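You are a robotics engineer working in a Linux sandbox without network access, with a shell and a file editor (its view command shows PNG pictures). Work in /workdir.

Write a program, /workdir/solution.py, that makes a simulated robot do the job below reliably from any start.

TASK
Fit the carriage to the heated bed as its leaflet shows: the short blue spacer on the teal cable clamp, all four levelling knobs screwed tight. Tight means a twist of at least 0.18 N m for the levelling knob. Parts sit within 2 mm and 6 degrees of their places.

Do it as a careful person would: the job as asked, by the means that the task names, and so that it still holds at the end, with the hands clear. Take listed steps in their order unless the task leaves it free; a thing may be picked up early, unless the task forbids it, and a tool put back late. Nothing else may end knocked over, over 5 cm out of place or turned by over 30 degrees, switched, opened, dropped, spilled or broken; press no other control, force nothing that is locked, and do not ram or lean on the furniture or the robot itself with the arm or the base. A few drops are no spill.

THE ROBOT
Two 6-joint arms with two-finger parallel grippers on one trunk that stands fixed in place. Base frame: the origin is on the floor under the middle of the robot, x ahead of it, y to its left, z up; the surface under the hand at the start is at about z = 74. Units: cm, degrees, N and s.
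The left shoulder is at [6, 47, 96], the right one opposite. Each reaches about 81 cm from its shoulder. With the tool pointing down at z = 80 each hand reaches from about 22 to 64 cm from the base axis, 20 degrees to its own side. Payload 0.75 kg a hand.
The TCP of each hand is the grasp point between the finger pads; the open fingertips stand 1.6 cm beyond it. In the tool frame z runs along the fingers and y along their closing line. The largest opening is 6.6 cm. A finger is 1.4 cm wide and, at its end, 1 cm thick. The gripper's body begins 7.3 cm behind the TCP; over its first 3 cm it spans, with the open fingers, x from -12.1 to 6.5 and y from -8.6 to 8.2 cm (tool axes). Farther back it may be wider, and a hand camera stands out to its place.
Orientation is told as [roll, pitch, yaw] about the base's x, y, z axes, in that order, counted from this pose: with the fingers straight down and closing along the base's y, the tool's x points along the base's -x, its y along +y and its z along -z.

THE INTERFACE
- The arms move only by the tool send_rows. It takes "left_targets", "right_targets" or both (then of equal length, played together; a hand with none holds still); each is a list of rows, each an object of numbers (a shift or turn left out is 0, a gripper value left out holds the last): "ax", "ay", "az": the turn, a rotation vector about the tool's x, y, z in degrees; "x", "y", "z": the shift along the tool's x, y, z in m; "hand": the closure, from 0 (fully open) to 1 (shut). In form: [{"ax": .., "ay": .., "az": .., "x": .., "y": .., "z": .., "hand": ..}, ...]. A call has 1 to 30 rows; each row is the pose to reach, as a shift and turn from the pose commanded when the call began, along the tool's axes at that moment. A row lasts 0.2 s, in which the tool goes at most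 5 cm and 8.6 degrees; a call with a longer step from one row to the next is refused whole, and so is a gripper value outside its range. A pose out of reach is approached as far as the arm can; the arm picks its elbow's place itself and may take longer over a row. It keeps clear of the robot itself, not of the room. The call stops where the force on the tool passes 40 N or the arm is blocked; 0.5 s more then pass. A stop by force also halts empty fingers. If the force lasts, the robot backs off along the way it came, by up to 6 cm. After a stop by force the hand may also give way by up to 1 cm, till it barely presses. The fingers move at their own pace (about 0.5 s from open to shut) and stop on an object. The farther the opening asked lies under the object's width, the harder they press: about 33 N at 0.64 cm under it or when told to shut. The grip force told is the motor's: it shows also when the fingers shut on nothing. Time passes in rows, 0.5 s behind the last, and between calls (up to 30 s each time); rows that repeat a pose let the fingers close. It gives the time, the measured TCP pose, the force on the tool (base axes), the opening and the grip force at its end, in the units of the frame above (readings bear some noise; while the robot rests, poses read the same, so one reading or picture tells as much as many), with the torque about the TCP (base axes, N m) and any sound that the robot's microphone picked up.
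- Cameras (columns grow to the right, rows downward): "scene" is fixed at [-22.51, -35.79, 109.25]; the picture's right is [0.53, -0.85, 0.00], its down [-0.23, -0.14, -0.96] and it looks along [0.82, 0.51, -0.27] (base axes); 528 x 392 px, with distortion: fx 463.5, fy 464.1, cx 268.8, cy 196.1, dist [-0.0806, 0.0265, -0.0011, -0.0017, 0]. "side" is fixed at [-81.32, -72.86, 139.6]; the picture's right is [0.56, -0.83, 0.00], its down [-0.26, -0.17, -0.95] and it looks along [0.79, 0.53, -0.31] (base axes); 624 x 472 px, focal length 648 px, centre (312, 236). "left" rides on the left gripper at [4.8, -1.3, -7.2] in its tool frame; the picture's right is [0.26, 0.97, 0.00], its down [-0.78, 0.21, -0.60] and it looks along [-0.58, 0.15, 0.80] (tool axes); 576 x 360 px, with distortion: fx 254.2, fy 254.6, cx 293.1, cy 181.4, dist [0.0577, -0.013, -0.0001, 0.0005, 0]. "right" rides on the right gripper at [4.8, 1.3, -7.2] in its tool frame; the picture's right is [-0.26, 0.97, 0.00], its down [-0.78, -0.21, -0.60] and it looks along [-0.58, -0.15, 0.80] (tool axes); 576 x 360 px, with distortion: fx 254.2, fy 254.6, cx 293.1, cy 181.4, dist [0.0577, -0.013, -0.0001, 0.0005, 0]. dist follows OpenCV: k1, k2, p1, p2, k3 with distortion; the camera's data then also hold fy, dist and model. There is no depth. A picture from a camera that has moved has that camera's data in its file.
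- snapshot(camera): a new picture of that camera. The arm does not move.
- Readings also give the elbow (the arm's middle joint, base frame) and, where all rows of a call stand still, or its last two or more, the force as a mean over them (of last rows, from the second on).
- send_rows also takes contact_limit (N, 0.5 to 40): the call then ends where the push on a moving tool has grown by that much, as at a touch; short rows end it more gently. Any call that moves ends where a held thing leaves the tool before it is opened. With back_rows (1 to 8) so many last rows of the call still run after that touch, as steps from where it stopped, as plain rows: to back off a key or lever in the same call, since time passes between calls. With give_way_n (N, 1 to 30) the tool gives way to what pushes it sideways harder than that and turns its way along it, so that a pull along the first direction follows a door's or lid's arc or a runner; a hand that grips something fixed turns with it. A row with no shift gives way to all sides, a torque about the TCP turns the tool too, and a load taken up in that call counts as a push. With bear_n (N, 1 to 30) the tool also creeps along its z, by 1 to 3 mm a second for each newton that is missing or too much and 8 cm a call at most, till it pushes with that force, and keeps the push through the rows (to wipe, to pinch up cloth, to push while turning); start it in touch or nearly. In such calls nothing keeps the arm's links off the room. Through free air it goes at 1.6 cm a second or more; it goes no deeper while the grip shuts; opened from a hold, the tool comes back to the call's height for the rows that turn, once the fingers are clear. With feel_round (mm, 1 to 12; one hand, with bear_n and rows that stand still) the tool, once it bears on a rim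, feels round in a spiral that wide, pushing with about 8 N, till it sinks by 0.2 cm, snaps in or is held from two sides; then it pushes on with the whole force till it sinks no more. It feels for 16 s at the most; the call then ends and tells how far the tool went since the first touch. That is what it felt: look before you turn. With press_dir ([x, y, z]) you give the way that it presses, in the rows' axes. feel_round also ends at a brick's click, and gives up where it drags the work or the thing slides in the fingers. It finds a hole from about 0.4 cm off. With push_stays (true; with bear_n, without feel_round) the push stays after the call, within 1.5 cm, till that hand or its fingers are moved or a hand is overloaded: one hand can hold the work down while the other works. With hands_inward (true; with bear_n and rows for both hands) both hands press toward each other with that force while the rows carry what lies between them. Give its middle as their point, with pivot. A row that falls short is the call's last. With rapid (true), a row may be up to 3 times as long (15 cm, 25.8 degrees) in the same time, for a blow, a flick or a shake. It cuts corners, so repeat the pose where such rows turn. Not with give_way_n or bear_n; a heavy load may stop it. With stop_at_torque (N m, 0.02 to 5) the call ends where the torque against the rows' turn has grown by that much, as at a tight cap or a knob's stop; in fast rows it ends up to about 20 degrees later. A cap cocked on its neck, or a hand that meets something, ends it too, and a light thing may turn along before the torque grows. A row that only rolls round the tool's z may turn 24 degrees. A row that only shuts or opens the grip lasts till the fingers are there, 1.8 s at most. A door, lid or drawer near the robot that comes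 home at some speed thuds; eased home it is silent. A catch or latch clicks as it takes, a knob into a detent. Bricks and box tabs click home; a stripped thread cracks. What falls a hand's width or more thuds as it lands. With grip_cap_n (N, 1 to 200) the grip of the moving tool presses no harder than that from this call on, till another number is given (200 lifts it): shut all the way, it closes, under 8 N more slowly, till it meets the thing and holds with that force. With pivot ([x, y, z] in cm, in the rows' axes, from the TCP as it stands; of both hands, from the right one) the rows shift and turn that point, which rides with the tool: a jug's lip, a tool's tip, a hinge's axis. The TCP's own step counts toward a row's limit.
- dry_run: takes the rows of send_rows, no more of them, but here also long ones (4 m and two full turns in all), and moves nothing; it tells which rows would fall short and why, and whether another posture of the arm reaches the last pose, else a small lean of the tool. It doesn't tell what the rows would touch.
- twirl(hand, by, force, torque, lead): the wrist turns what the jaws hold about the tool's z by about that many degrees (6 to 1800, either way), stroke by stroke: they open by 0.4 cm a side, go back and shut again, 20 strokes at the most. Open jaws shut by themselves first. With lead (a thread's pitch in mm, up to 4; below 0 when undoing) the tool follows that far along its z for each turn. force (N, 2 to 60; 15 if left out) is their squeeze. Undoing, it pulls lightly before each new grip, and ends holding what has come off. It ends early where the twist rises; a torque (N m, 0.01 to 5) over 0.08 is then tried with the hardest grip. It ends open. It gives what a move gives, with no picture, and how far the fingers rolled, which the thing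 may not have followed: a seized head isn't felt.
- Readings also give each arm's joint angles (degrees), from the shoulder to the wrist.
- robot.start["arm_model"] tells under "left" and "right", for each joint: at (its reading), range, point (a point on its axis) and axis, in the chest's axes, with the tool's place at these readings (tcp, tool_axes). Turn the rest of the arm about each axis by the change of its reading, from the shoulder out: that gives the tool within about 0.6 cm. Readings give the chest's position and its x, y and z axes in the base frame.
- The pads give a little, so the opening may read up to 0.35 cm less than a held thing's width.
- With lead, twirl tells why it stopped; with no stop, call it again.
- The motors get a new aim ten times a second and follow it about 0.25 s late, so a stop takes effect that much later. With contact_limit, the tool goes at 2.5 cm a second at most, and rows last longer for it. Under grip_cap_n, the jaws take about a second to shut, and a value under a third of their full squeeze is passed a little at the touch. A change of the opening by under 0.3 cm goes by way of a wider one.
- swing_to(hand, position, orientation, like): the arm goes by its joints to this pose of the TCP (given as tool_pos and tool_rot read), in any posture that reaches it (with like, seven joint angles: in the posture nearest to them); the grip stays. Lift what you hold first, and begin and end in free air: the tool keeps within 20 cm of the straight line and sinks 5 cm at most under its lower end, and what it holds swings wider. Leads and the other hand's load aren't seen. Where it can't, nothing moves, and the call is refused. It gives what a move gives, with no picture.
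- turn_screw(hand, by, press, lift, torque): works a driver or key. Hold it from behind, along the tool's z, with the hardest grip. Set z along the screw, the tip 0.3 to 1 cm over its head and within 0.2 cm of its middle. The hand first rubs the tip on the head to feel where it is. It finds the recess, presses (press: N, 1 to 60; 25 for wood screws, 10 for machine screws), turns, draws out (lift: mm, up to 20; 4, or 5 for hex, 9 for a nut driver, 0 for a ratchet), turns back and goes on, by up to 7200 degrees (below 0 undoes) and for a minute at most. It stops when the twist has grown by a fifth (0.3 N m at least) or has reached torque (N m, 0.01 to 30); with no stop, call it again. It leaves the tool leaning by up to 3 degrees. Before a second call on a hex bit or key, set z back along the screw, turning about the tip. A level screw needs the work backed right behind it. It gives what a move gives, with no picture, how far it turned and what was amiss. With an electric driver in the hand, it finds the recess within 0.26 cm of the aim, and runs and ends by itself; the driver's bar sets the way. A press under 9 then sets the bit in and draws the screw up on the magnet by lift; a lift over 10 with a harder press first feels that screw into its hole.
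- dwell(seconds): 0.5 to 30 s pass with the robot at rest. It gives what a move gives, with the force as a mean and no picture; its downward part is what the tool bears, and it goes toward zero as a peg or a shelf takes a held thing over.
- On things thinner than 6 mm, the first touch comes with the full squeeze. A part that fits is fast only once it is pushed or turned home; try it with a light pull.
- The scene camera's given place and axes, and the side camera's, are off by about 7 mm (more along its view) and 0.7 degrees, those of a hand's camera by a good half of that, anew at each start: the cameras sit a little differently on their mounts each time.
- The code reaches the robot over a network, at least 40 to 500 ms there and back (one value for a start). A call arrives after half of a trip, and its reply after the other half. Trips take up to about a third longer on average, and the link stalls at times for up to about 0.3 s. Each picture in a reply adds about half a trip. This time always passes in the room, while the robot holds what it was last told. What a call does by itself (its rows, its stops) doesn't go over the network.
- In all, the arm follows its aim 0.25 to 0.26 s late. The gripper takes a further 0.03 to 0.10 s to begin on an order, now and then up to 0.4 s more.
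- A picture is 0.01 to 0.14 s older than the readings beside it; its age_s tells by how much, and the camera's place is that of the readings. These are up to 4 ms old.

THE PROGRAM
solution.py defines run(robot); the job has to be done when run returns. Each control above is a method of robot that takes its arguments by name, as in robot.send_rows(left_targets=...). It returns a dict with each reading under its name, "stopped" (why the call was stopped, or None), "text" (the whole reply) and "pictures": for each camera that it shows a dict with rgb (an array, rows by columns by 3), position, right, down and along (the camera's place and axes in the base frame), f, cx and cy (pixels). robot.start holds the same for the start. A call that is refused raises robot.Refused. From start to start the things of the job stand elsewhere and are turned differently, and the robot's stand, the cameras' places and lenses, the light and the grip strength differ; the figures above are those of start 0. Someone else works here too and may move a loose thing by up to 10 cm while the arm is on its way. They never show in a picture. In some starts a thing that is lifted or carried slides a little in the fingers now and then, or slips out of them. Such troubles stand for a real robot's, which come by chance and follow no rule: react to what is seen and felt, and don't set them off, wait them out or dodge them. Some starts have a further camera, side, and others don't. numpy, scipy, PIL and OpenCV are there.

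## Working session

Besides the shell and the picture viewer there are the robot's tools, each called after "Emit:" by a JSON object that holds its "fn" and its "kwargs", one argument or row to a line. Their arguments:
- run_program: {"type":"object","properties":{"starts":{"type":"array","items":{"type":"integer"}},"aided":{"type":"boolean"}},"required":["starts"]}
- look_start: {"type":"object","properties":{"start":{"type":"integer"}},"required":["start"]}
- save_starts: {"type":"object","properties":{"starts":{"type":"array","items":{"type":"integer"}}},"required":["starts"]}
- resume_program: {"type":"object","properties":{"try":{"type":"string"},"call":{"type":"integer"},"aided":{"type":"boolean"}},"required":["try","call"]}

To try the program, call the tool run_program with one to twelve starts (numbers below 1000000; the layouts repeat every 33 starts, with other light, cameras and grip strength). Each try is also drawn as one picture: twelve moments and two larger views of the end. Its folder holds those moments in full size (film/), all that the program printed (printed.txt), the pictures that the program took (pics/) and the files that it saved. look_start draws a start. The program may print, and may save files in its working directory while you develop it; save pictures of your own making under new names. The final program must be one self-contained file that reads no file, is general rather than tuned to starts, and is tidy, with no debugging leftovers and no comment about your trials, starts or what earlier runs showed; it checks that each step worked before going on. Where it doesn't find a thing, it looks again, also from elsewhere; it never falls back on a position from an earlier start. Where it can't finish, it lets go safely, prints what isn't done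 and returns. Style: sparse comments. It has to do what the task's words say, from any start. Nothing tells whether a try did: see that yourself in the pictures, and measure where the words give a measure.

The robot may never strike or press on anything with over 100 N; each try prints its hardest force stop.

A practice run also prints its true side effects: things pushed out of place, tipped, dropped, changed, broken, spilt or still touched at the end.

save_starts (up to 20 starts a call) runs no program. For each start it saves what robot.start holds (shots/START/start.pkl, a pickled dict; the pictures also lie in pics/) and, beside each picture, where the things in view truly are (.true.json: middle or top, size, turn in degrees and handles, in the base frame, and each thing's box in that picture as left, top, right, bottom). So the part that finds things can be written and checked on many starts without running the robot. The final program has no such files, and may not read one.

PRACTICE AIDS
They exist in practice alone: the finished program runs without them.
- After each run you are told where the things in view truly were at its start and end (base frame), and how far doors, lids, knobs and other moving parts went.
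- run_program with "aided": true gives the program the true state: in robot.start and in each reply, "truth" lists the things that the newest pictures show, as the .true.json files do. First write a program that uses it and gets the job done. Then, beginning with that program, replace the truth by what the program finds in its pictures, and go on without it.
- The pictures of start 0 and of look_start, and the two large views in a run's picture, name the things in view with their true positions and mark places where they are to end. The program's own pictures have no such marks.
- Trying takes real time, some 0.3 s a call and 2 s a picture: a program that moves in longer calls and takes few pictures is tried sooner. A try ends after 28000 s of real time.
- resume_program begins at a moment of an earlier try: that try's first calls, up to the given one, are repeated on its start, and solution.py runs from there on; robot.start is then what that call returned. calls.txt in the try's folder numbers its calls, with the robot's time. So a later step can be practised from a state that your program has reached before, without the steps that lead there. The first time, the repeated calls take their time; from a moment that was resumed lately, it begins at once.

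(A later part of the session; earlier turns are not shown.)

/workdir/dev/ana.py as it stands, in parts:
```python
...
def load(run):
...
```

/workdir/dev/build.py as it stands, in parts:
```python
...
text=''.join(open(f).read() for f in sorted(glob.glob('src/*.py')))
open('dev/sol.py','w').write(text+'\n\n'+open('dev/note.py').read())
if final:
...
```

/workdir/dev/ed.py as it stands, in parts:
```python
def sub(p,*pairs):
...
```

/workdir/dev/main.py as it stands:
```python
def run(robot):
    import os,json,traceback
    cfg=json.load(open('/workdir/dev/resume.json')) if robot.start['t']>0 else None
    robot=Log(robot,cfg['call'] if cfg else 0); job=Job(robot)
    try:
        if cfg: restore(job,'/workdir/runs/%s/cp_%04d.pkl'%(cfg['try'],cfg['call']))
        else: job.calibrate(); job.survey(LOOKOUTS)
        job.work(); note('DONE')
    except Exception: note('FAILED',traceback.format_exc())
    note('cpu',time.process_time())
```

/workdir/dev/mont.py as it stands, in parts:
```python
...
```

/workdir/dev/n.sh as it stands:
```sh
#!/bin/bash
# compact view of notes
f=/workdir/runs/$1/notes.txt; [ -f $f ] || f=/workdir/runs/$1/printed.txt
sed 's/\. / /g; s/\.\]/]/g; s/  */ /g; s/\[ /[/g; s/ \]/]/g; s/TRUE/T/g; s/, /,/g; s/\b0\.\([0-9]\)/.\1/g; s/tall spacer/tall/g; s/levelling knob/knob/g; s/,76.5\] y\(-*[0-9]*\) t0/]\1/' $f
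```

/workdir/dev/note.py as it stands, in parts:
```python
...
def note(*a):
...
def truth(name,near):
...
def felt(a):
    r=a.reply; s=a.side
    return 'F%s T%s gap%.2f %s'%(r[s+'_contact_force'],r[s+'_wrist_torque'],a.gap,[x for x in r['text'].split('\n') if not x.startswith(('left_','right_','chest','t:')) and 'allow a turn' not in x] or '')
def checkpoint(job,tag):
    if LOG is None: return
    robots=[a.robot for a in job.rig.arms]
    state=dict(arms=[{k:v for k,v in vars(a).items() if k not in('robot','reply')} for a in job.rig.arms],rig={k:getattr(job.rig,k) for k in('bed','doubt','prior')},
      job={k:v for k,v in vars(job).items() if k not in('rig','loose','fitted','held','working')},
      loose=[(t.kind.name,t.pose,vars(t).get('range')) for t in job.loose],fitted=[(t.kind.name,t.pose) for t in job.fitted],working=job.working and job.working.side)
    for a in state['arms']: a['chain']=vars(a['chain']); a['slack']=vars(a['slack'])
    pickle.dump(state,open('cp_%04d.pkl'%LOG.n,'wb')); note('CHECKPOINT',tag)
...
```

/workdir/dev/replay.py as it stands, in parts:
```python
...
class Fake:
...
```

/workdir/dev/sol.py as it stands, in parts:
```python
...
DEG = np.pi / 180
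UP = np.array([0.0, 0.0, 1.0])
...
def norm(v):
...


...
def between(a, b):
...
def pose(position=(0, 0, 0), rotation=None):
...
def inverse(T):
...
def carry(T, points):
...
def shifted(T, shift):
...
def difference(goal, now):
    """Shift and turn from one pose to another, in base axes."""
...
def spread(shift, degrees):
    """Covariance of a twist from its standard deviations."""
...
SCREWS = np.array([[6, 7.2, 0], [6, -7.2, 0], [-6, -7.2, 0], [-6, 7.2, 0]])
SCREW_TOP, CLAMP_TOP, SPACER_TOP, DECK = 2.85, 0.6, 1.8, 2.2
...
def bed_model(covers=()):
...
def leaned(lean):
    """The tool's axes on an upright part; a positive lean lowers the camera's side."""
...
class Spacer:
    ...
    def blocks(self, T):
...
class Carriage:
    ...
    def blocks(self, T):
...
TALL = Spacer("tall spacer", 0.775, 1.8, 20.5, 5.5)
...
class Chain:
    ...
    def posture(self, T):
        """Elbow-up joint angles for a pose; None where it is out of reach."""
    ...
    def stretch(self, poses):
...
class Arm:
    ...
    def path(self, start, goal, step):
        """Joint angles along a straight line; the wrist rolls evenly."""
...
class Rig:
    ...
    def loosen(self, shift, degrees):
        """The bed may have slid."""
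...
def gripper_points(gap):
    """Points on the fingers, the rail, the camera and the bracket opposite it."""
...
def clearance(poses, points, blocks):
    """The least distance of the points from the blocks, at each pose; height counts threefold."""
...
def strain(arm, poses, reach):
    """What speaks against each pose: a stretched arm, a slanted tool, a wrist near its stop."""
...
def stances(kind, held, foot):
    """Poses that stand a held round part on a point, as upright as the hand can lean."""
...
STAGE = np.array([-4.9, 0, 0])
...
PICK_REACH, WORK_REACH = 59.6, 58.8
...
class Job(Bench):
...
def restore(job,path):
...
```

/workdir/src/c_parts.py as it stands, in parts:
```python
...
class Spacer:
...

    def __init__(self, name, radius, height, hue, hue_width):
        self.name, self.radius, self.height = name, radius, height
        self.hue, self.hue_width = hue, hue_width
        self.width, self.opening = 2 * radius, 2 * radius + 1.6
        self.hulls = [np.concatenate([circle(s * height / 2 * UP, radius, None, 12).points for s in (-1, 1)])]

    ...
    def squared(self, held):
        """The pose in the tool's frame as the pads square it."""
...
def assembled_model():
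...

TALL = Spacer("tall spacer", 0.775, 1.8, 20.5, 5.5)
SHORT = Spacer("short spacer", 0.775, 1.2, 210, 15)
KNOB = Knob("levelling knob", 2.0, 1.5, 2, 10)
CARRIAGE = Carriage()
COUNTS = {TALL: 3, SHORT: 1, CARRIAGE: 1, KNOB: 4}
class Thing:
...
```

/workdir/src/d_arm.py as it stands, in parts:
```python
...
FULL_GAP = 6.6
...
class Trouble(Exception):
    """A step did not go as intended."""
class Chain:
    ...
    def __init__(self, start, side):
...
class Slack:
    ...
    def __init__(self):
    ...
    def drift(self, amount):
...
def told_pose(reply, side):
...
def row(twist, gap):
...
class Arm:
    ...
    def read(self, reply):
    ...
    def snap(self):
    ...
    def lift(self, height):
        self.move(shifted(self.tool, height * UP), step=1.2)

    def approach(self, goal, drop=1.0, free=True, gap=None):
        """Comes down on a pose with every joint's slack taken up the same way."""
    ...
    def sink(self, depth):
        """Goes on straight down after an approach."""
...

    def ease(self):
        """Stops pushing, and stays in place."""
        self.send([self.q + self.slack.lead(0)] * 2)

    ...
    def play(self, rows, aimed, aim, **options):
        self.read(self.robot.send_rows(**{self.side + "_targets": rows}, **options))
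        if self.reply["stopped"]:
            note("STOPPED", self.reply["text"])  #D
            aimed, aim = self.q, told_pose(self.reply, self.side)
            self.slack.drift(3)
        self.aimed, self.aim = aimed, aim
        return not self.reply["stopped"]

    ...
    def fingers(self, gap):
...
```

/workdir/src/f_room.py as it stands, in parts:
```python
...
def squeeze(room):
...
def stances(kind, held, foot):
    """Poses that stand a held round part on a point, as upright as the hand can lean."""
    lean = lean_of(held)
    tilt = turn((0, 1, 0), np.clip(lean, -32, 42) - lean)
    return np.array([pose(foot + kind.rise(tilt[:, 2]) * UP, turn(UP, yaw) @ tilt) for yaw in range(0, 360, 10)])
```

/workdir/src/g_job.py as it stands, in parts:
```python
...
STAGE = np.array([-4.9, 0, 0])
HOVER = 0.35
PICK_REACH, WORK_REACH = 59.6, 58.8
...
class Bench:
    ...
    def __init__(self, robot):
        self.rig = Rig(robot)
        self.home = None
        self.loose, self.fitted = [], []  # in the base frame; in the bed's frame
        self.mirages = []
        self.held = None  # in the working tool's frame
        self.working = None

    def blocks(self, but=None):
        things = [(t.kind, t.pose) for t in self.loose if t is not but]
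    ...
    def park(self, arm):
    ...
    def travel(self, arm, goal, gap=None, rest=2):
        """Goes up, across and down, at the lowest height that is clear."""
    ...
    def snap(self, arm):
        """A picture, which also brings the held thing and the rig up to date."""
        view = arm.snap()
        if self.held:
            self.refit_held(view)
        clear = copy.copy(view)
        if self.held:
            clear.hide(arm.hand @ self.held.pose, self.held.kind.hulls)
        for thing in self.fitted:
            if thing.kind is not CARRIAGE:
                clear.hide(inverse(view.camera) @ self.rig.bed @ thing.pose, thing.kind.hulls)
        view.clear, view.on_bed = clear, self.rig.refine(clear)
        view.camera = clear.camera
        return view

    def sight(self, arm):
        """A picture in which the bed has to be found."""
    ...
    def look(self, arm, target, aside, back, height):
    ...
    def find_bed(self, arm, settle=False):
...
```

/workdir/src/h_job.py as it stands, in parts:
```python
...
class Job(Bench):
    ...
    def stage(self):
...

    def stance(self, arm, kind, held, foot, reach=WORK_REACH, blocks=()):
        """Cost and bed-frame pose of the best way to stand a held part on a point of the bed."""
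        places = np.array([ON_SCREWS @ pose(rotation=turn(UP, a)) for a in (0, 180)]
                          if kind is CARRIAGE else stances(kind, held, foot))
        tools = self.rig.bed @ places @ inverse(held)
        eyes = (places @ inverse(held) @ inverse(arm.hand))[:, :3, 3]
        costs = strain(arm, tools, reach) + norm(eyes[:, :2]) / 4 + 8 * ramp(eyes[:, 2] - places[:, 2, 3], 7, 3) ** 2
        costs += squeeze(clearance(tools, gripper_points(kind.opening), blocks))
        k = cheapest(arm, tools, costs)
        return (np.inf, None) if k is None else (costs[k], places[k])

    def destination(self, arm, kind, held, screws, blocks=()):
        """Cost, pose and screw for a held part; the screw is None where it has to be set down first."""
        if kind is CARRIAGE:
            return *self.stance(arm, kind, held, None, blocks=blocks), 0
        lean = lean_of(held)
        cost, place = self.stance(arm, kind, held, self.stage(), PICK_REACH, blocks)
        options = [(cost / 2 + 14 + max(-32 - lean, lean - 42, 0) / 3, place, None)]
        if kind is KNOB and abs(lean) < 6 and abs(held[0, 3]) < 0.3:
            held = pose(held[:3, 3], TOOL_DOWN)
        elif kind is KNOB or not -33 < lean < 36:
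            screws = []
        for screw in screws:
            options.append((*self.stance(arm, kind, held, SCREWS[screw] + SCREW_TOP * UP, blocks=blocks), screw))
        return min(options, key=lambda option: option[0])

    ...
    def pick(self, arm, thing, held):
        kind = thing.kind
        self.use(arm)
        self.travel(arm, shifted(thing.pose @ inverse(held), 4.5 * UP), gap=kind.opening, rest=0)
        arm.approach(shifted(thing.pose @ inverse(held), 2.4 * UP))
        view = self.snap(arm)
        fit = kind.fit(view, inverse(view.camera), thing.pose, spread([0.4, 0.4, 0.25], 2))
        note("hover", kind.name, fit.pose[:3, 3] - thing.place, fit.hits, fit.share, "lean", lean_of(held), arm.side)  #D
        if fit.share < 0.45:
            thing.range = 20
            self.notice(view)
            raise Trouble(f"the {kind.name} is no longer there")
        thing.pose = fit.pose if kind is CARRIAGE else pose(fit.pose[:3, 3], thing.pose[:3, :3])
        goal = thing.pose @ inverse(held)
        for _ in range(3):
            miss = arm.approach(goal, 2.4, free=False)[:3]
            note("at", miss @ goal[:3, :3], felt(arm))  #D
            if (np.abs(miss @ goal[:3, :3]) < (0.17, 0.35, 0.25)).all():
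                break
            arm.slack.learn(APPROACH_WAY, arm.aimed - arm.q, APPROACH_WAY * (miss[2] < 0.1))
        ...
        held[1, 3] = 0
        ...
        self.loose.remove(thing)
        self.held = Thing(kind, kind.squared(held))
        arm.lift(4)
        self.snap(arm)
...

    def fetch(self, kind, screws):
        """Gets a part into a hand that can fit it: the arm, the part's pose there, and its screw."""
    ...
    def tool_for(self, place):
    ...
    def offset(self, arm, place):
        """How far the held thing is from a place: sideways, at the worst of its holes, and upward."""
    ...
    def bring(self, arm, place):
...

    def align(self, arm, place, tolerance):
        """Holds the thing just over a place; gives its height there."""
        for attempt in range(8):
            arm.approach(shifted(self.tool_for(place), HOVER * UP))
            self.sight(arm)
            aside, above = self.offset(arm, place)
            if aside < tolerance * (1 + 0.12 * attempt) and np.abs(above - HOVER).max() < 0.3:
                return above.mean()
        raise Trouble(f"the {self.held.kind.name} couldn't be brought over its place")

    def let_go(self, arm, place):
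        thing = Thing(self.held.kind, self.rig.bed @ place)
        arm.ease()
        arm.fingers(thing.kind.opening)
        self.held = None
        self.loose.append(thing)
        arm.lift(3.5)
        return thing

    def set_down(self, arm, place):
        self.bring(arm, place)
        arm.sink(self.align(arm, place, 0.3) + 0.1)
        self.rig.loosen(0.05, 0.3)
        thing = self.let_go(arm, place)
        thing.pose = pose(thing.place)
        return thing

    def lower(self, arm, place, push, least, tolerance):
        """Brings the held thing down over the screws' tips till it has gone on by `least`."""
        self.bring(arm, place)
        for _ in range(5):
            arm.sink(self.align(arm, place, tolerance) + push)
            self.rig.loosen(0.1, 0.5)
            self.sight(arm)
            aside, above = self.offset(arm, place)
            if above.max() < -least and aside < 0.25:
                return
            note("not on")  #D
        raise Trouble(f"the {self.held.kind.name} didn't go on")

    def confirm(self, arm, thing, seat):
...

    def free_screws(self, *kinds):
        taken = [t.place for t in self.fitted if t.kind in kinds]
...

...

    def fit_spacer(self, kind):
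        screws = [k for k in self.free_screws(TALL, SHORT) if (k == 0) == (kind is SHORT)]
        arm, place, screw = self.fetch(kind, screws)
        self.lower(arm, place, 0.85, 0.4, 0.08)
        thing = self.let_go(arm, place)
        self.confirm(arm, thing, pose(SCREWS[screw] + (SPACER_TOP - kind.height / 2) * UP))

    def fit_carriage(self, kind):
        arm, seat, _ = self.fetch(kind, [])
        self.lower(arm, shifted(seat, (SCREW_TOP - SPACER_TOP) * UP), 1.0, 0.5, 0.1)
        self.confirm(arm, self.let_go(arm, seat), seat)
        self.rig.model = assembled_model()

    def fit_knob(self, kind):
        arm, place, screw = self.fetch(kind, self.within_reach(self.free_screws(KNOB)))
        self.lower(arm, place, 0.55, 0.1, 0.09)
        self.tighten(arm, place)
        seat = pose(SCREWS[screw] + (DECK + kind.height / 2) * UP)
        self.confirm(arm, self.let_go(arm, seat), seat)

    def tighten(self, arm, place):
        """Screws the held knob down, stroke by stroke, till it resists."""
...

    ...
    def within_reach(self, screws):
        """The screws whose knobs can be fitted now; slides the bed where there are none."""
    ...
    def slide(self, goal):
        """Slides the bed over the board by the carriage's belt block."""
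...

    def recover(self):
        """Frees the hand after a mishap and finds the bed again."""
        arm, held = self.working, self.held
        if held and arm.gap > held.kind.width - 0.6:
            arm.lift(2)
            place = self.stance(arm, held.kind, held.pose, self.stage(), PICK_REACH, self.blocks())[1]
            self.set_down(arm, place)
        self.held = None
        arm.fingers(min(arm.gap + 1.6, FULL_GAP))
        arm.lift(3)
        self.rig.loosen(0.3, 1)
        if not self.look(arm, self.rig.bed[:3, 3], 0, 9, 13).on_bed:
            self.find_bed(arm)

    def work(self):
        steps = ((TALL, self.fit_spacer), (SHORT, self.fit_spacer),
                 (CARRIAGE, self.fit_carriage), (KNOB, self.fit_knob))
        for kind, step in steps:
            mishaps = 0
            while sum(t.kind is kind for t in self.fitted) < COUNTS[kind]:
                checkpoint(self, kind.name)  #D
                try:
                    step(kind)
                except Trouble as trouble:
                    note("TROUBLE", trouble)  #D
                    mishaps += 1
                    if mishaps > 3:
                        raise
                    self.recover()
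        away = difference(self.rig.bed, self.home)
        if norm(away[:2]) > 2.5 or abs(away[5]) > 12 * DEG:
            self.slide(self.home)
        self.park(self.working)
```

```bash
cd /workdir; python3 - <<'E'
import sys; sys.path.insert(0,'dev')
from sol import *
from ana import load
L=load('runs/018_start7')
for i,(n,kw,r) in enumerate(L):
    if n=='send_rows' and (i+71>=146 or 'feel_round' in kw):
        print(i+71,r['t'],r['left_tool_pos'],r['left_tool_rot'],kw['left_targets'][-1] if i+71>150 else '')
        if 'feel_round' in kw: print([x for x in r['text'].split('\n') if not x.startswith(('right','chest'))], [k for k in r if 'left' in k or 'went' in k])
E
```

```text
136 269.6 [34.29, -5.46, 77.15] [0.2, -23.0, -105.7] 
['t: 269.6', 'left_tool_pos: [34.29, -5.46, 77.15]', 'left_tool_rot: [0.2, -23.0, -105.7]', 'left_contact_force: [-1.1, 1.3, 1.0]', 'left_mean force: [-1.37, 3.45, 6.22]', 'left_wrist_torque: [-0.11, -0.23, 0.04]', 'left_finger_gap: 1.48', 'left_gripper_force: 33.7', 'left_joint angles: [56.0, 53.1, 0.0, 64.2, 22.8, 49.6, -62.6]', 'left_elbow: [21.3, 24.09, 109.39]', "left joints allow a turn about the tool's z of: [110.0, -230.0]", 'the left tool went since the first touch: [0.01, 0.0, -2.25]', 'stopped in row 3 (left hand): it sank and bears again, or is held from two sides; the commanded pose is now the measured one'] ['left_tool_pos', 'left_tool_rot', 'left_contact_force', 'left_mean force', 'left_wrist_torque', 'left_finger_gap', 'left_gripper_force', 'left_joint angles', 'left_elbow', "left joints allow a turn about the tool's z of", 'the left tool went since the first touch', 'stopped in row 3 (left hand)']
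142 287.6 [34.18, -5.34, 77.13] [0.6, -24.5, -105.2] 
['t: 287.6', 'left_tool_pos: [34.18, -5.34, 77.13]', 'left_tool_rot: [0.6, -24.5, -105.2]', 'left_contact_force: [-1.7, 1.2, -0.4]', 'left_mean force: [0.79, -1.14, 6.57]', 'left_wrist_torque: [-0.05, -0.14, 0.06]', 'left_finger_gap: 1.48', 'left_gripper_force: 33.3', 'left_joint angles: [55.8, 52.0, 0.0, 66.9, 24.8, 47.0, -64.1]', 'left_elbow: [21.38, 24.37, 109.71]', "left joints allow a turn about the tool's z of: [110.0, -240.0]", 'the left tool went since the first touch: [-0.26, 0.18, -2.83]', 'stopped in row 3 (left hand): it sank and bears again, or is held from two sides; the commanded pose is now the measured one'] ['left_tool_pos', 'left_tool_rot', 'left_contact_force', 'left_mean force', 'left_wrist_torque', 'left_finger_gap', 'left_gripper_force', 'left_joint angles', 'left_elbow', "left joints allow a turn about the tool's z of", 'the left tool went since the first touch', 'stopped in row 3 (left hand)']
146 292.9 [34.22, -4.98, 80.55] [0.0, -23.0, -106.0] 
148 303.1 [34.2, -5.38, 79.04] [-0.3, -22.8, -105.8] 
['t: 303.1', 'left_tool_pos: [34.2, -5.38, 79.04]', 'left_tool_rot: [-0.3, -22.8, -105.8]', 'left_contact_force: [-3.0, 4.7, 0.4]', 'left_mean force: [-1.46, 3.53, 7.03]', 'left_wrist_torque: [-0.11, -0.19, 0.08]', 'left_finger_gap: 1.48', 'left_gripper_force: 33.6', 'left_joint angles: [56.0, 51.1, 0.0, 64.0, 22.2, 52.1, -61.7]', 'left_elbow: [21.26, 24.7, 110.09]', "left joints allow a turn about the tool's z of: [110.0, -230.0]", 'the left tool went since the first touch: [-0.1, -0.34, -0.94]', 'stopped in row 3 (left hand): it sank and bears again, or is held from two sides; the commanded pose is now the measured one'] ['left_tool_pos', 'left_tool_rot', 'left_contact_force', 'left_mean force',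 'left_wrist_torque', 'left_finger_gap', 'left_gripper_force', 'left_joint angles', 'left_elbow', "left joints allow a turn about the tool's z of", 'the left tool went since the first touch', 'stopped in row 3 (left hand)']
150 305.0 [34.04, -5.23, 82.38] [-0.4, -22.8, -105.9] 
152 308.5 [34.11, -5.23, 80.71] [0.6, -23.5, -106.4] {'x': 0.024576877373037043, 'y': -0.009039202933789028, 'z': 0.041632245061380926, 'ax': 1.5005899769461892, 'ay': 1.2215613207144624, 'az': -0.33474920611166914}
154 328.6 [34.19, -5.01, 77.13] [0.7, -24.0, -106.0] {'x': 0.0, 'y': 0.0, 'z': 0.0, 'ax': 0.0, 'ay': 0.0, 'az': 0.0}
['t: 328.6', 'left_tool_pos: [34.19, -5.01, 77.13]', 'left_tool_rot: [0.7, -24.0, -106.0]', 'left_contact_force: [7.7, -14.3, 5.5]', 'left_mean force: [-0.09, -0.93, 7.39]', 'left_wrist_torque: [0.01, 0.05, -0.12]', 'left_finger_gap: 1.48', 'left_gripper_force: 32.7', 'left_joint angles: [55.6, 51.7, 0.0, 67.3, 24.6, 47.4, -65.0]', 'left_elbow: [21.03, 24.63, 109.84]', "left joints allow a turn about the tool's z of: [110.0, -240.0]", 'the left tool went since the first touch: [0.07, 0.29, -0.01]'] ['left_tool_pos', 'left_tool_rot', 'left_contact_force', 'left_mean force', 'left_wrist_torque', 'left_finger_gap', 'left_gripper_force', 'left_joint angles', 'left_elbow', "left joints allow a turn about the tool's z of", 'the left tool went since the first touch']
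156 330.4 [33.8, -4.35, 79.46] [-0.9, -22.5, -105.7] {'x': -0.02505384543000872, 'y': 0.00453320482820601, 'z': -0.04701510135033146, 'ax': -1.1370997096281943, 'ay': -1.0672870721774268, 'az': 0.38585371520854916}
```

```bash
cd /workdir; cat tmp/plan.py; cat > tmp/lying.py <<'E'
import sys; sys.path.insert(0,'dev')
from sol import *
from replay import Fake, load
L=load('runs/017_start1'); job=Job(Fake(L[0][2])); restore(job,'runs/017_start1/cp_0036.pkl')
arm=job.rig.left
held=pose((.44,0,1.45),leaned(-50).T)
places=stances(TALL,held,STAGE); tools=job.rig.bed@places@inverse(held)
print(strain(arm,tools,PICK_REACH)); print(arm.chain.stretch(tools))
for b in job.blocks():
    c=clearance(tools,gripper_points(TALL.opening),[b])
    if c.min()<.5: print(inverse(b[0])[:3,3],b[1],c.round(1))
print([arm.chain.posture(T) is not None for T in tools])
E
python3 tmp/lying.py; bash dev/n.sh 017_start1 | cut -c1-200 | sed -n 8,22p
```

```text
import sys,json,glob; sys.path.insert(0,'/workdir/dev')
from replay import *
def layout(s):
    st=pickle.load(open(f'/workdir/shots/{s}/start.pkl','rb')); job=Job(Fake(st)); th={}
    for f in glob.glob(f'/workdir/shots/{s}/pics/*.true.json'):
        for t in json.load(open(f))['things']: th[(t['name'],tuple(t['centre']))]=t
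    T=list(th.values()); b=[t for t in T if t['name']=='heated bed'][0]['centre']
    job.home=job.rig.bed=pose((b[0]-.4,b[1],75.3))
    for t in T:
        k={'tall spacer':TALL,'short spacer':SHORT,'levelling knob':KNOB,'bed carriage':CARRIAGE}.get(t['name'])
        if k is CARRIAGE: job.loose.append(Thing(k,pose(np.array(t['centre'])+.2*UP,turn(UP,t['yaw']-90))))
        elif k: job.loose.append(Thing(k,k.settled(pose(t['centre'],turn((0,1,0),t['tilt']*np.sign(t['centre'][0]-b[0]))))))
    job.working=job.rig.right
    return job
if __name__=='__main__':
  for s in map(int,sys.argv[1:]):
    job=layout(s); t0=time.time(); out=[]
    def slide(goal): out.append('SLIDE%s'%(goal[:2,3]-job.home[:2,3])); job.rig.bed=goal
    job.slide=slide
    for kind in (TALL,TALL,TALL,SHORT,CARRIAGE,KNOB,KNOB,KNOB,KNOB):
        screws=job.within_reach(job.free_screws(KNOB)) if kind is KNOB else [k for k in job.free_screws(TALL,SHORT) if (k==0)==(kind is SHORT)]
        arm,thing=job.choose(kind,screws); txt=kind.name[0].upper()+str((thing.place-job.home[:3,3])[:2].round())
        for n in range(3):
            cost,arm,held=job.plan(thing,screws)
            if arm is None: txt+=' NOPLAN'; screw=screws[0] if screws else 0; job.loose.remove(thing); break
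            job.working=arm; job.loose.remove(thing)
            c,place,screw=job.destination(arm,kind,kind.squared(held),screws,job.blocks())
            txt+=' %s%.0f(%.0f)>%s'%(arm.side[0],lean_of(held),cost,screw if place is not None else 'NOPLACE')
            if screw is not None: break
            thing=Thing(kind,pose(carry(job.rig.bed,job.stage()+kind.height/2*UP))); job.loose.append(thing)
        job.fitted.append(Thing(kind,ON_SCREWS if kind is CARRIAGE else pose(SCREWS[screw]+(2.95 if kind is KNOB else 1.8-kind.height/2)*UP)))
        out.append(txt)
    print(s,job.home[:2,3],' | '.join(out),'%.0fs'%(time.time()-t0),flush=True)
[  inf   inf   inf   inf 14.33 11.56 11.57 11.57 11.57 11.62 12.8  14.06   inf   inf 13.69 12.45 11.57 11.57 11.57 11.57 11.6  16.62   inf   inf   inf   inf   inf   inf   inf   inf   inf   inf   inf
   inf   inf   inf]
[69.91 67.42 64.62 61.57 58.32 54.94 51.54 48.21 45.08 42.3  40.04 38.46 37.7  37.83 38.84 40.63 43.06 45.96 49.16 52.52 55.93 59.27 62.47 65.46 68.17 70.57 72.61 74.26 75.5  76.32 76.7  76.63 76.13
 75.19 73.82 72.05]
[63.1   0.34 74.03] [38.5 80. ] [-16.8 -16.8 -16.8 -16.8 -16.8 -16.8 -16.8 -16.8 -16.8 -14.7 -12.1  -9.8  -7.4  -5.2  -3.2  -1.4  -0.    1.    1.6   1.   -0.1  -1.6  -3.3  -5.3  -7.6 -10.  -12.3 -14.8 -16.8 -16.8 -16.8 -16.8 -16.8
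 -16.8 -16.8 -16.8]
[44.1   0.49 74.83] [16. 35.] [ -9.6 -10.3 -11.3 -12.8 -14.  -15.9 -15.4 -16.  -14.3 -11.2  -8.7  -6.3  -3.9  -1.7   0.3   2.1   2.5   2.5   2.5   2.5   2.5   1.9   0.2  -1.8  -4.1  -6.5  -8.9 -11.4 -14.5 -15.9 -15.3 -16.  -13.9
 -12.7 -11.2 -10.2]
[-0.5  0.  87.5] [19.5 70. ] [ 9.   9.   9.   9.   9.   9.   9.   9.   9.   8.9  7.5  6.4  5.6  4.1  2.1  0.7 -0.3 -0.6 -0.5 -0.6 -0.3  0.7  2.1  4.   5.6  6.4  7.5  8.9  9.   9.   9.   9.   9.   9.   9.   9. ]
[41.64  0.47 75.33] [9. 9.] [-0.1 -0.8 -1.8 -1.5 -1.7 -0.1  1.   1.   1.   1.   1.   1.   1.   1.   1.   1.   1.   1.   1.   1.   1.   1.   1.   1.   1.   1.   1.   1.   1.   1.   1.  -0.1 -1.7 -1.5 -1.8 -0.8]
[48.95  7.66 75.92] [2.5 1.2] [ 2.   0.9 -1.2 -0.7 -1.1  0.5  2.   2.   2.   2.   3.3  5.5  7.6  8.7  8.9  9.   9.   9.   9.   9.   9.   9.   9.   9.   9.   9.   9.   9.   8.9  8.8  8.5  7.3  5.1  2.9  2.   2. ]
[50.65  7.65 76.78] [0.8 0.9] [3.7 1.2 0.4 0.1 0.3 2.2 3.  1.9 2.9 4.4 6.4 7.9 9.  9.  9.  9.  9.  9.  9.  9.  9.  9.  9.  9.  9.  9.  9.  9.  9.  9.  9.  7.2 5.4 3.3 1.9 2.7]
[47.65  7.66 78.17] [0. 0.] [ 1.3  2.3  0.6  0.2  0.4  1.1  2.1  1.   0.1  2.2  3.6  5.7  7.8  9.   9.   9.   9.   9.   9.   9.   9.   9.   9.   9.   9.   9.   9.   9.   9.   9.   9.   7.1  5.1  3.   1.5 -0.1]
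[47.62 -6.74 78.18] [0. 0.] [ 1.3 -0.1  1.5  3.   5.1  7.1  9.   9.   9.   9.   9.   9.   9.   9.   9.   9.   9.   9.   9.   9.   9.   9.   9.   9.   7.8  5.7  3.6  2.2  0.1  1.   2.1  1.1  0.4  0.2  0.6  2.3]
[35.62 -6.72 78.18] [0. 0.] [ 4.   4.1  4.3  4.6  5.   5.4  5.8  6.2  6.4  6.2  5.9  5.5  5.1  4.7  4.4  4.2  4.1  3.8  3.4  2.8  2.2  1.1  0.2 -0.1  0.4  0.8  1.2  0.9  0.6  0.3 -0.1  0.8  1.9  2.6  3.2  3.7]
[35.65  7.68 78.17] [0. 0.] [ 4.   3.7  3.2  2.6  1.9  0.8 -0.1  0.3  0.6  0.9  1.2  0.8  0.4 -0.1  0.2  1.1  2.2  2.8  3.4  3.8  4.1  4.2  4.4  4.7  5.1  5.5  5.9  6.2  6.4  6.2  5.8  5.4  5.   4.6  4.3  4.1]
[40.9  17.84 76.28] [0. 0.] [ 7.9  5.8  4.2  3.3  3.6  3.6  0.5 -1.4 -1.6 -0.5  2.6  4.   3.2  3.8  5.2  7.2  8.7  9.   9.   9.   9.   9.   9.   9.   9.   9.   9.   9.   9.   9.   9.   9.   9.   9.   9.   9. ]
[26.97 17.8  76.28] [0. 0.] [ 9.   9.   9.   9.   9.   8.   6.4  5.4  5.4  5.2  2.1 -0.4 -0.2 -0.3  2.4  5.5  5.3  5.5  6.5  8.2  9.   9.   9.   9.   9.   9.   9.   9.   9.   9.   9.   9.   9.   9.   9.   9. ]
[53.95 -2.33 76.43] [0. 0.] [-0.5  2.5  5.2  4.2  4.2  5.4  7.2  8.8  9.   9.   9.   9.   9.   9.   9.   9.   9.   9.   9.   9.   9.   9.   9.   9.   9.   9.   9.   9.   7.6  5.7  4.3  4.1  5.2  3.   0.  -0.1]
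[False, False, False, False, False, False, True, True, True, True, True, True, False, True, True, True, True, True, True, True, False, False, False, False, False, False, False, False, False, False, False, False, False, False, False, False]
 25 64 carriage? <[42.88 -30.83 76.59] z[-0 -.1 1] y67> 245 1.00 T [42.6,-30.8,76.3] y157 t5
 36 85 loose short spacer [9.17 23.47 .2] 25.77
 36 85 loose knob [-.7 17.33 .2] 28.67
 36 85 loose knob [17.32 4.91 .2] 24.53
 36 85 loose knob [-14.63 17.29 .2] 24.83
 36 85 loose tall [12.36 -2.83 .2] 23.33
 36 85 loose tall [15.8 -5.94 .2] 23.52
 36 85 loose tall [-15.62 26.39 .2] 26.49
 36 85 loose carriage [1.28 -31.34 1.27] 99
 36 85 loose knob [1.41 30.09 .2] 26.89
 36 85 CHECKPOINT tall
 41 100 inspect tall <[26.04 26.63 74.76] z[1 .02 .04] y1> [.5 .96 .95 .31 .35 .3 .95] T [26.1,26.7,74.8] y-89 t90
 41 100 plan tall 33.43 left <[.39 0 1.57] z[.77 -0 -.64] y-0>
 45 113 hover tall [.03 -.12 .18] 59 .84 lean -50.00 left
 46 118 at [.03 .08 .01] F[2.4,-1.5,2.9] T[.04,.21,-.08] gap3.12 
```

```bash
cd /workdir; python3 - <<'E'
import sys; sys.path.insert(0,'dev')
from ed import sub
sub('f_room.py','np.clip(lean, -32, 42) - lean','lean - np.clip(lean, -32, 42)')
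sub('g_job.py','HOVER = 0.35','HOVER = 0.45')
sub('d_arm.py','''    def ease(self):
''','''    def seek(self):
        """Bears down and feels round till the held thing drops in."""
        down = [float(x) for x in self.aim[:3, :3].T @ -UP]
        if self.play([row(np.zeros(6), None)] * 3, self.aimed, self.aim, bear_n=4, feel_round=3, press_dir=down):
            self.reset()

    def reset(self):
        """Makes the measured pose the commanded one."""
        self.aimed, self.aim = self.q, told_pose(self.reply, self.side)
        self.read(self.robot.swing_to(hand=self.side, position=self.reply[self.side + "_tool_pos"],
                                      orientation=self.reply[self.side + "_tool_rot"],
                                      like=self.reply[self.side + "_joint angles"]))
        note("reset", self.aimed - self.q, felt(self))  #D

    def ease(self):
''','''            note("STOPPED", self.reply["text"])  #D
''','''            note("STOPPED", felt(self))  #D
''','self.slack.drift(3)','self.slack.drift(1)')
s=open('src/h_job.py').read()
a=s.index('    def align(self'); b=s.index('    def free_screws')
s=s[:a]+'''    def align(self, arm, place, tolerance):
        """Holds the thing just over a place; gives its height there."""
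        for attempt in range(6):
            arm.approach(shifted(self.tool_for(place), HOVER * UP))
            self.sight(arm)
            aside, above = self.offset(arm, place)
            if aside < tolerance + 0.03 * attempt and np.abs(above - HOVER).max() < 0.3:
                return above.mean()
        raise Trouble(f"the {self.held.kind.name} couldn't be brought over its place")

    def let_go(self, arm):
        arm.ease()
        arm.fingers(self.held.kind.opening)
        self.held = None
        arm.lift(3.5)

    def set_down(self, arm, place):
        thing = Thing(self.held.kind, pose(carry(self.rig.bed, place[:3, 3])))
        self.bring(arm, place)
        arm.sink(self.align(arm, place, 0.3) + 0.1)
        self.rig.loosen(0.05, 0.3)
        self.loose.append(thing)
        self.let_go(arm)
        return thing

    def put_back(self, arm):
        thing, tool = self.origin
        arm.lift(2.5)
        self.travel(arm, shifted(tool, 3.4 * UP))
        arm.approach(tool, 2.4, free=False)
        self.loose.append(thing)
        self.let_go(arm)

    def gone_on(self, arm, place, depth):
        self.rig.loosen(0.1, 0.5)
        self.sight(arm)
        aside, above = self.offset(arm, place)
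        return above.max() < -depth and aside < 0.35

    def lower(self, arm, place, push, depth):
        """Brings the held thing down over the screws' tips till it has gone on by `depth`."""
        self.bring(arm, place)
        for _ in range(3):
            arm.sink(self.align(arm, place, 0.1) + push)
            if self.gone_on(arm, place, depth):
                return
            arm.seek()
            if self.gone_on(arm, place, depth):
                return
            arm.lift(1.5)
        raise Trouble(f"the {self.held.kind.name} didn't go on")

    def shows(self, view, part):
        """Whether a picture shows a part in its seat."""
        fit = part.kind.fit(view, inverse(view.camera) @ self.rig.bed, part.pose, spread(0.2, 2))
        miss = fit.pose[:3, 3] - part.place
        note("confirm", view.on_bed, part.kind.name, miss, between(fit.pose[:3, 2], UP), fit.hits, fit.share, truth(part.kind.name, carry(self.rig.bed, part.place)), truth("heated bed", miss))  #D
        return view.on_bed and fit.share > 0.45 and norm(miss) < 0.3 and between(fit.pose[:3, 2], UP) < 5

    def confirm(self, arm):
        """Lists the part that was being fitted as fitted, if a picture shows it so."""
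        part, self.pending = self.pending, None
        self.rig.loosen(0.1, 0.5)
        self.fitted.append(part)
        views = (self.look(arm, carry(self.rig.bed, part.place), aside, 6, 9) for aside in (0, 50, -50))
        if not (self.shows(self.snap(arm), part) or any(self.shows(view, part) for view in views)):
            self.fitted.remove(part)
        return part in self.fitted

'''+s[b:]
a=s.index('    def fit_spacer'); b=s.index('    def tighten')
s=s[:a]+'''    def fit_spacer(self, kind):
        screws = [k for k in self.free_screws(TALL, SHORT) if (k == 0) == (kind is SHORT)]
        arm, place, screw = self.fetch(kind, screws)
        self.pending = Thing(kind, pose(SCREWS[screw] + (SPACER_TOP - kind.height / 2) * UP))
        self.lower(arm, place, 0.8, 0.4)

    def fit_carriage(self, kind):
        arm, seat, _ = self.fetch(kind, [])
        self.pending = Thing(kind, seat)
        self.lower(arm, shifted(seat, (SCREW_TOP - SPACER_TOP) * UP), 0.95, 0.5)

    def fit_knob(self, kind):
        arm, place, screw = self.fetch(kind, self.within_reach(self.free_screws(KNOB)))
        self.lower(arm, place, 0.55, 0.1)
        self.tighten(arm, place)
        self.pending = Thing(kind, pose(SCREWS[screw] + (DECK + kind.height / 2) * UP))

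'''+s[b:]
a=s.index('    def recover')
s=s[:a]+'''    def recover(self):
        """Frees the hand after a mishap and takes stock of the bed."""
        arm = self.working
        if self.held and arm.gap > self.held.kind.width - 0.6:
            self.put_back(arm)
        else:
            self.held = None
            arm.fingers(min(arm.gap + 1.6, FULL_GAP))
            arm.lift(3)
        self.rig.loosen(0.3, 1)
        if not self.look(arm, self.rig.bed[:3, 3], 0, 9, 13).on_bed:
            self.find_bed(arm)
        if self.pending:
            self.confirm(arm)

    def work(self):
        steps = ((TALL, self.fit_spacer), (SHORT, self.fit_spacer),
                 (CARRIAGE, self.fit_carriage), (KNOB, self.fit_knob))
        for kind, step in steps:
            mishaps = 0
            while sum(t.kind is kind for t in self.fitted) < COUNTS[kind]:
                checkpoint(self, kind.name)  #D
                try:
                    step(kind)
                    self.let_go(self.working)
                    if not self.confirm(self.working):
                        raise Trouble(f"a {kind.name} isn't in its place")
                except Trouble as trouble:
                    note("TROUBLE", trouble)  #D
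                    mishaps += 1
                    if mishaps > 3:
                        raise
                    self.recover()
        away = difference(self.rig.bed, self.home)
        if norm(away[:2]) > 2.5 or abs(away[5]) > 12 * DEG:
            self.slide(self.home)
        self.park(self.working)
'''
open('src/h_job.py','w').write(s)
sub('h_job.py','''        self.held = Thing(kind, kind.squared(held))
''','''        self.held, self.origin = Thing(kind, kind.squared(held)), (thing, arm.tool)
''','''        costs += squeeze(clearance(tools, gripper_points(kind.opening), blocks))
''','''        costs += squeeze(clearance(shifted_all(tools, -drop * UP), gripper_points(kind.opening), blocks))
''','''    def stance(self, arm, kind, held, foot, reach=WORK_REACH, blocks=()):''','''    def stance(self, arm, kind, held, foot, drop, reach, blocks):''',
'self.stance(arm, kind, held, None, blocks=blocks)','self.stance(arm, kind, held, None, 0, WORK_REACH, blocks)',
'self.stance(arm, kind, held, self.stage(), PICK_REACH, blocks)','self.stance(arm, kind, held, self.stage(), 0, PICK_REACH, blocks)',
'''            options.append((*self.stance(arm, kind, held, SCREWS[screw] + SCREW_TOP * UP, blocks=blocks), screw))
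''','''            tip = SCREWS[screw] + SCREW_TOP * UP
            options.append((*self.stance(arm, kind, held, tip, SCREW_TOP - kind.seat, WORK_REACH, blocks), screw))
''','''(SPACER_TOP - kind.height / 2) * UP''','(kind.seat + kind.height / 2) * UP','(DECK + kind.height / 2) * UP','(kind.seat + kind.height / 2) * UP',
'shifted_all(','shifted(')
sub('c_parts.py','''    def __init__(self, name, radius, height, hue, hue_width):
        self.name, self.radius, self.height = name, radius, height
''','''    def __init__(self, name, radius, height, seat, hue, hue_width):
        self.name, self.radius, self.height, self.seat = name, radius, height, seat
''','0.775, 1.8, 20.5','0.775, 1.8, 0, 20.5','0.775, 1.2, 210','0.775, 1.2, CLAMP_TOP, 210','2.0, 1.5, 2, 10','2.0, 1.5, DECK, 2, 10')
sub('g_job.py','''        self.working = None

''','''        self.origin = None  # the held thing as it lay, and the tool's pose on it
        self.pending = None  # a part that may have reached its seat
        self.working = None

''','''        clear = copy.copy(view)
''','''        self.rig.model = assembled_model() if any(t.kind is CARRIAGE for t in self.fitted) else bed_model()
        clear = copy.copy(view)
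''')
s=open('dev/note.py').read()
s=s.replace("'held','working')}","'held','working','origin','pending')}").replace("and 'allow a turn' not in x]","and 'allow a turn' not in x] and [x[:95] for x in r['text'].split('\\n') if x.startswith(('the ','stopped','sound','heard')) or not x.startswith(('left','right','chest','t:'))]")
open('dev/note.py','w').write(s)
s=open('dev/main.py').read()
s=s.replace("job.work(); note('DONE')","job.work(); note('DONE'); print('DONE')").replace("except Exception: note('FAILED',traceback.format_exc())","except Exception as e: note('FAILED',traceback.format_exc()); print('FAILED',repr(e))")
open('dev/main.py','w').write(s)
E
python3 dev/build.py dev/main.py; sed -i 's/job.slide=slide/job.slide=slide/' tmp/plan.py; timeout 500 python3 tmp/plan.py 1 7 10 27 2 | cut -c1-420; echo '{"try":"017_start7","call":217}' > dev/resume.json
```

```text
1813 lines
1 [41.5  0.5] T[12. -3.] r26(5)>1 | T[16. -6.] r26(7)>3 | T[-15.  26.] l130(31)>None r-0(4)>2 | S[ 9. 23.] l10(4)>0 | C[  1. -31.] r-10(5)>0 | L[-1. 17.] l-0(4)>3 | L[ 1. 30.] l-0(3)>0 | L[-14.  17.] l-10(16)>None r-0(4)>2 | L[17.  5.] l26(21)>None r-0(7)>1 9s
7 [41.5  0.5] T[ 7. 28.] l-0(4)>3 | T[-2. 34.] l18(4)>2 | T[17.  8.] l32(10)>1 | S[13. 10.] l18(3)>0 | C[ -2. -22.] r-10(5)>0 | L[-4. 23.] l-0(4)>3 | L[-10.  31.] l-0(3)>0 | L[14. 28.] l-0(14)>None r-0(4)>2 | L[18. 17.] l18(18)>None r-0(7)>1 9s
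10 [41.5 10.5] T[-0. 17.] l-0(3)>2 | T[-8. 30.] l-0(2)>3 | T[-15.  32.] l-122(31)>None l18(2)>1 | S[-15.  19.] l-0(1)>0 | C[  9. -24.] r-34(12)>0 | L[ 5. 15.] l-0(3)>0 | L[14.  7.] l-0(2)>2 | L[ 0. 31.] l-0(1)>3 | SLIDE[-2.5  2.5] | L[ 7. 29.] l-0(3)>1 6s
27 [41.5  0.5] T[14. 27.] l-0(4)>3 | T[20. 24.] l18(4)>2 | T[20. 10.] l32(11)>1 | S[-15.  22.] l130(27)>None l10(2)>0 | C[  4. -25.] r-10(5)>0 | L[-6. 25.] l-0(4)>3 | L[ 6. 29.] l-0(3)>0 | L[-14.  32.] l-26(16)>None r-0(4)>2 | L[16. -6.] r26(19)>None r-0(5)>1 11s
2 [51.5  0.5] T[-15.  12.] l-0(4)>3 | T[ 7. 28.] l-32(10)>2 | T[17. 27.] l26(18)>None r26(10)>1 | S[13. -9.] r38(23)>None l26(9)>0 | C[  2. -26.] r35(17)>0 | SLIDE[-5.5 -9. ] | L[-4. 13.] l-26(20)>None r-0(3)>1 | L[-13.  20.] l-26(20)>None r-0(3)>2 | L[-5. 32.] l-26(20)>None r-0(5)>3 | SLIDE[-11.5  -1. ] | L[13. 32.] l10(18)>None l-0(3)>0 13s
```

Emit:
{"fn": "resume_program", "kwargs": {
  "try": "017_start7",
  "call": 217,
  "aided": true
}}

```text
start 7: the program ran to its end; ended at 707 s after 145 calls; force stops 0; side effects: none; picture: runs/019_start7/film.png
truly, at the start (base frame, cm): tall spacer middle [48.2, 29.0, 75.7], turned -141.0 degrees; tall spacer middle [39.5, 34.3, 75.7], turned -125.0 degrees; tall spacer middle [58.1, 8.5, 75.7], turned -60.0 degrees; short spacer middle [54.2, 10.0, 75.4], turned 114.0 degrees; bed carriage middle [39.2, -21.1, 76.9], turned -101.0 degrees; levelling knob middle [31.7, 31.2, 75.5], turned 163.0 degrees; levelling knob middle [37.8, 23.9, 75.5], turned -111.0 degrees; levelling knob middle [59.8, 17.6, 75.5], turned 100.0 degrees; levelling knob middle [55.1, 28.3, 75.5], turned -177.0 degrees; heated bed middle [41.9, 0.5, 76.5], turned -90.0 degrees; heated bed kit board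 middle [44.0, 0.5, 74.9], turned -90.0 degrees; heated bed leaflet middle [73.7, -0.2, 87.3], turned -89.0 degrees
truly, at the end (base frame, cm): tall spacer middle [35.7, 12.0, 76.2], turned 54.0 degrees; tall spacer middle [47.6, -10.2, 75.6], turned 177.0 degrees; tall spacer middle [34.3, -2.2, 76.2], turned -122.0 degrees; short spacer middle [47.6, 10.8, 76.5], turned 144.0 degrees; bed carriage middle [40.9, 4.3, 78.2], turned 84.0 degrees; levelling knob middle [36.7, 30.0, 75.5], turned -178.0 degrees; levelling knob middle [35.6, 12.1, 78.2], turned 0.0 degrees; levelling knob middle [59.8, 17.6, 75.5], turned 100.0 degrees; levelling knob middle [55.1, 28.3, 75.5], turned -177.0 degrees; heated bed middle [41.3, 4.3, 76.5], turned -96.0 degrees; heated bed kit board middle [44.0, 0.5, 74.9], turned -90.0 degrees; heated bed leaflet middle [73.7, -0.2, 87.3], turned -89.0 degrees
FAILED Trouble('the levelling knob is no longer there')
```

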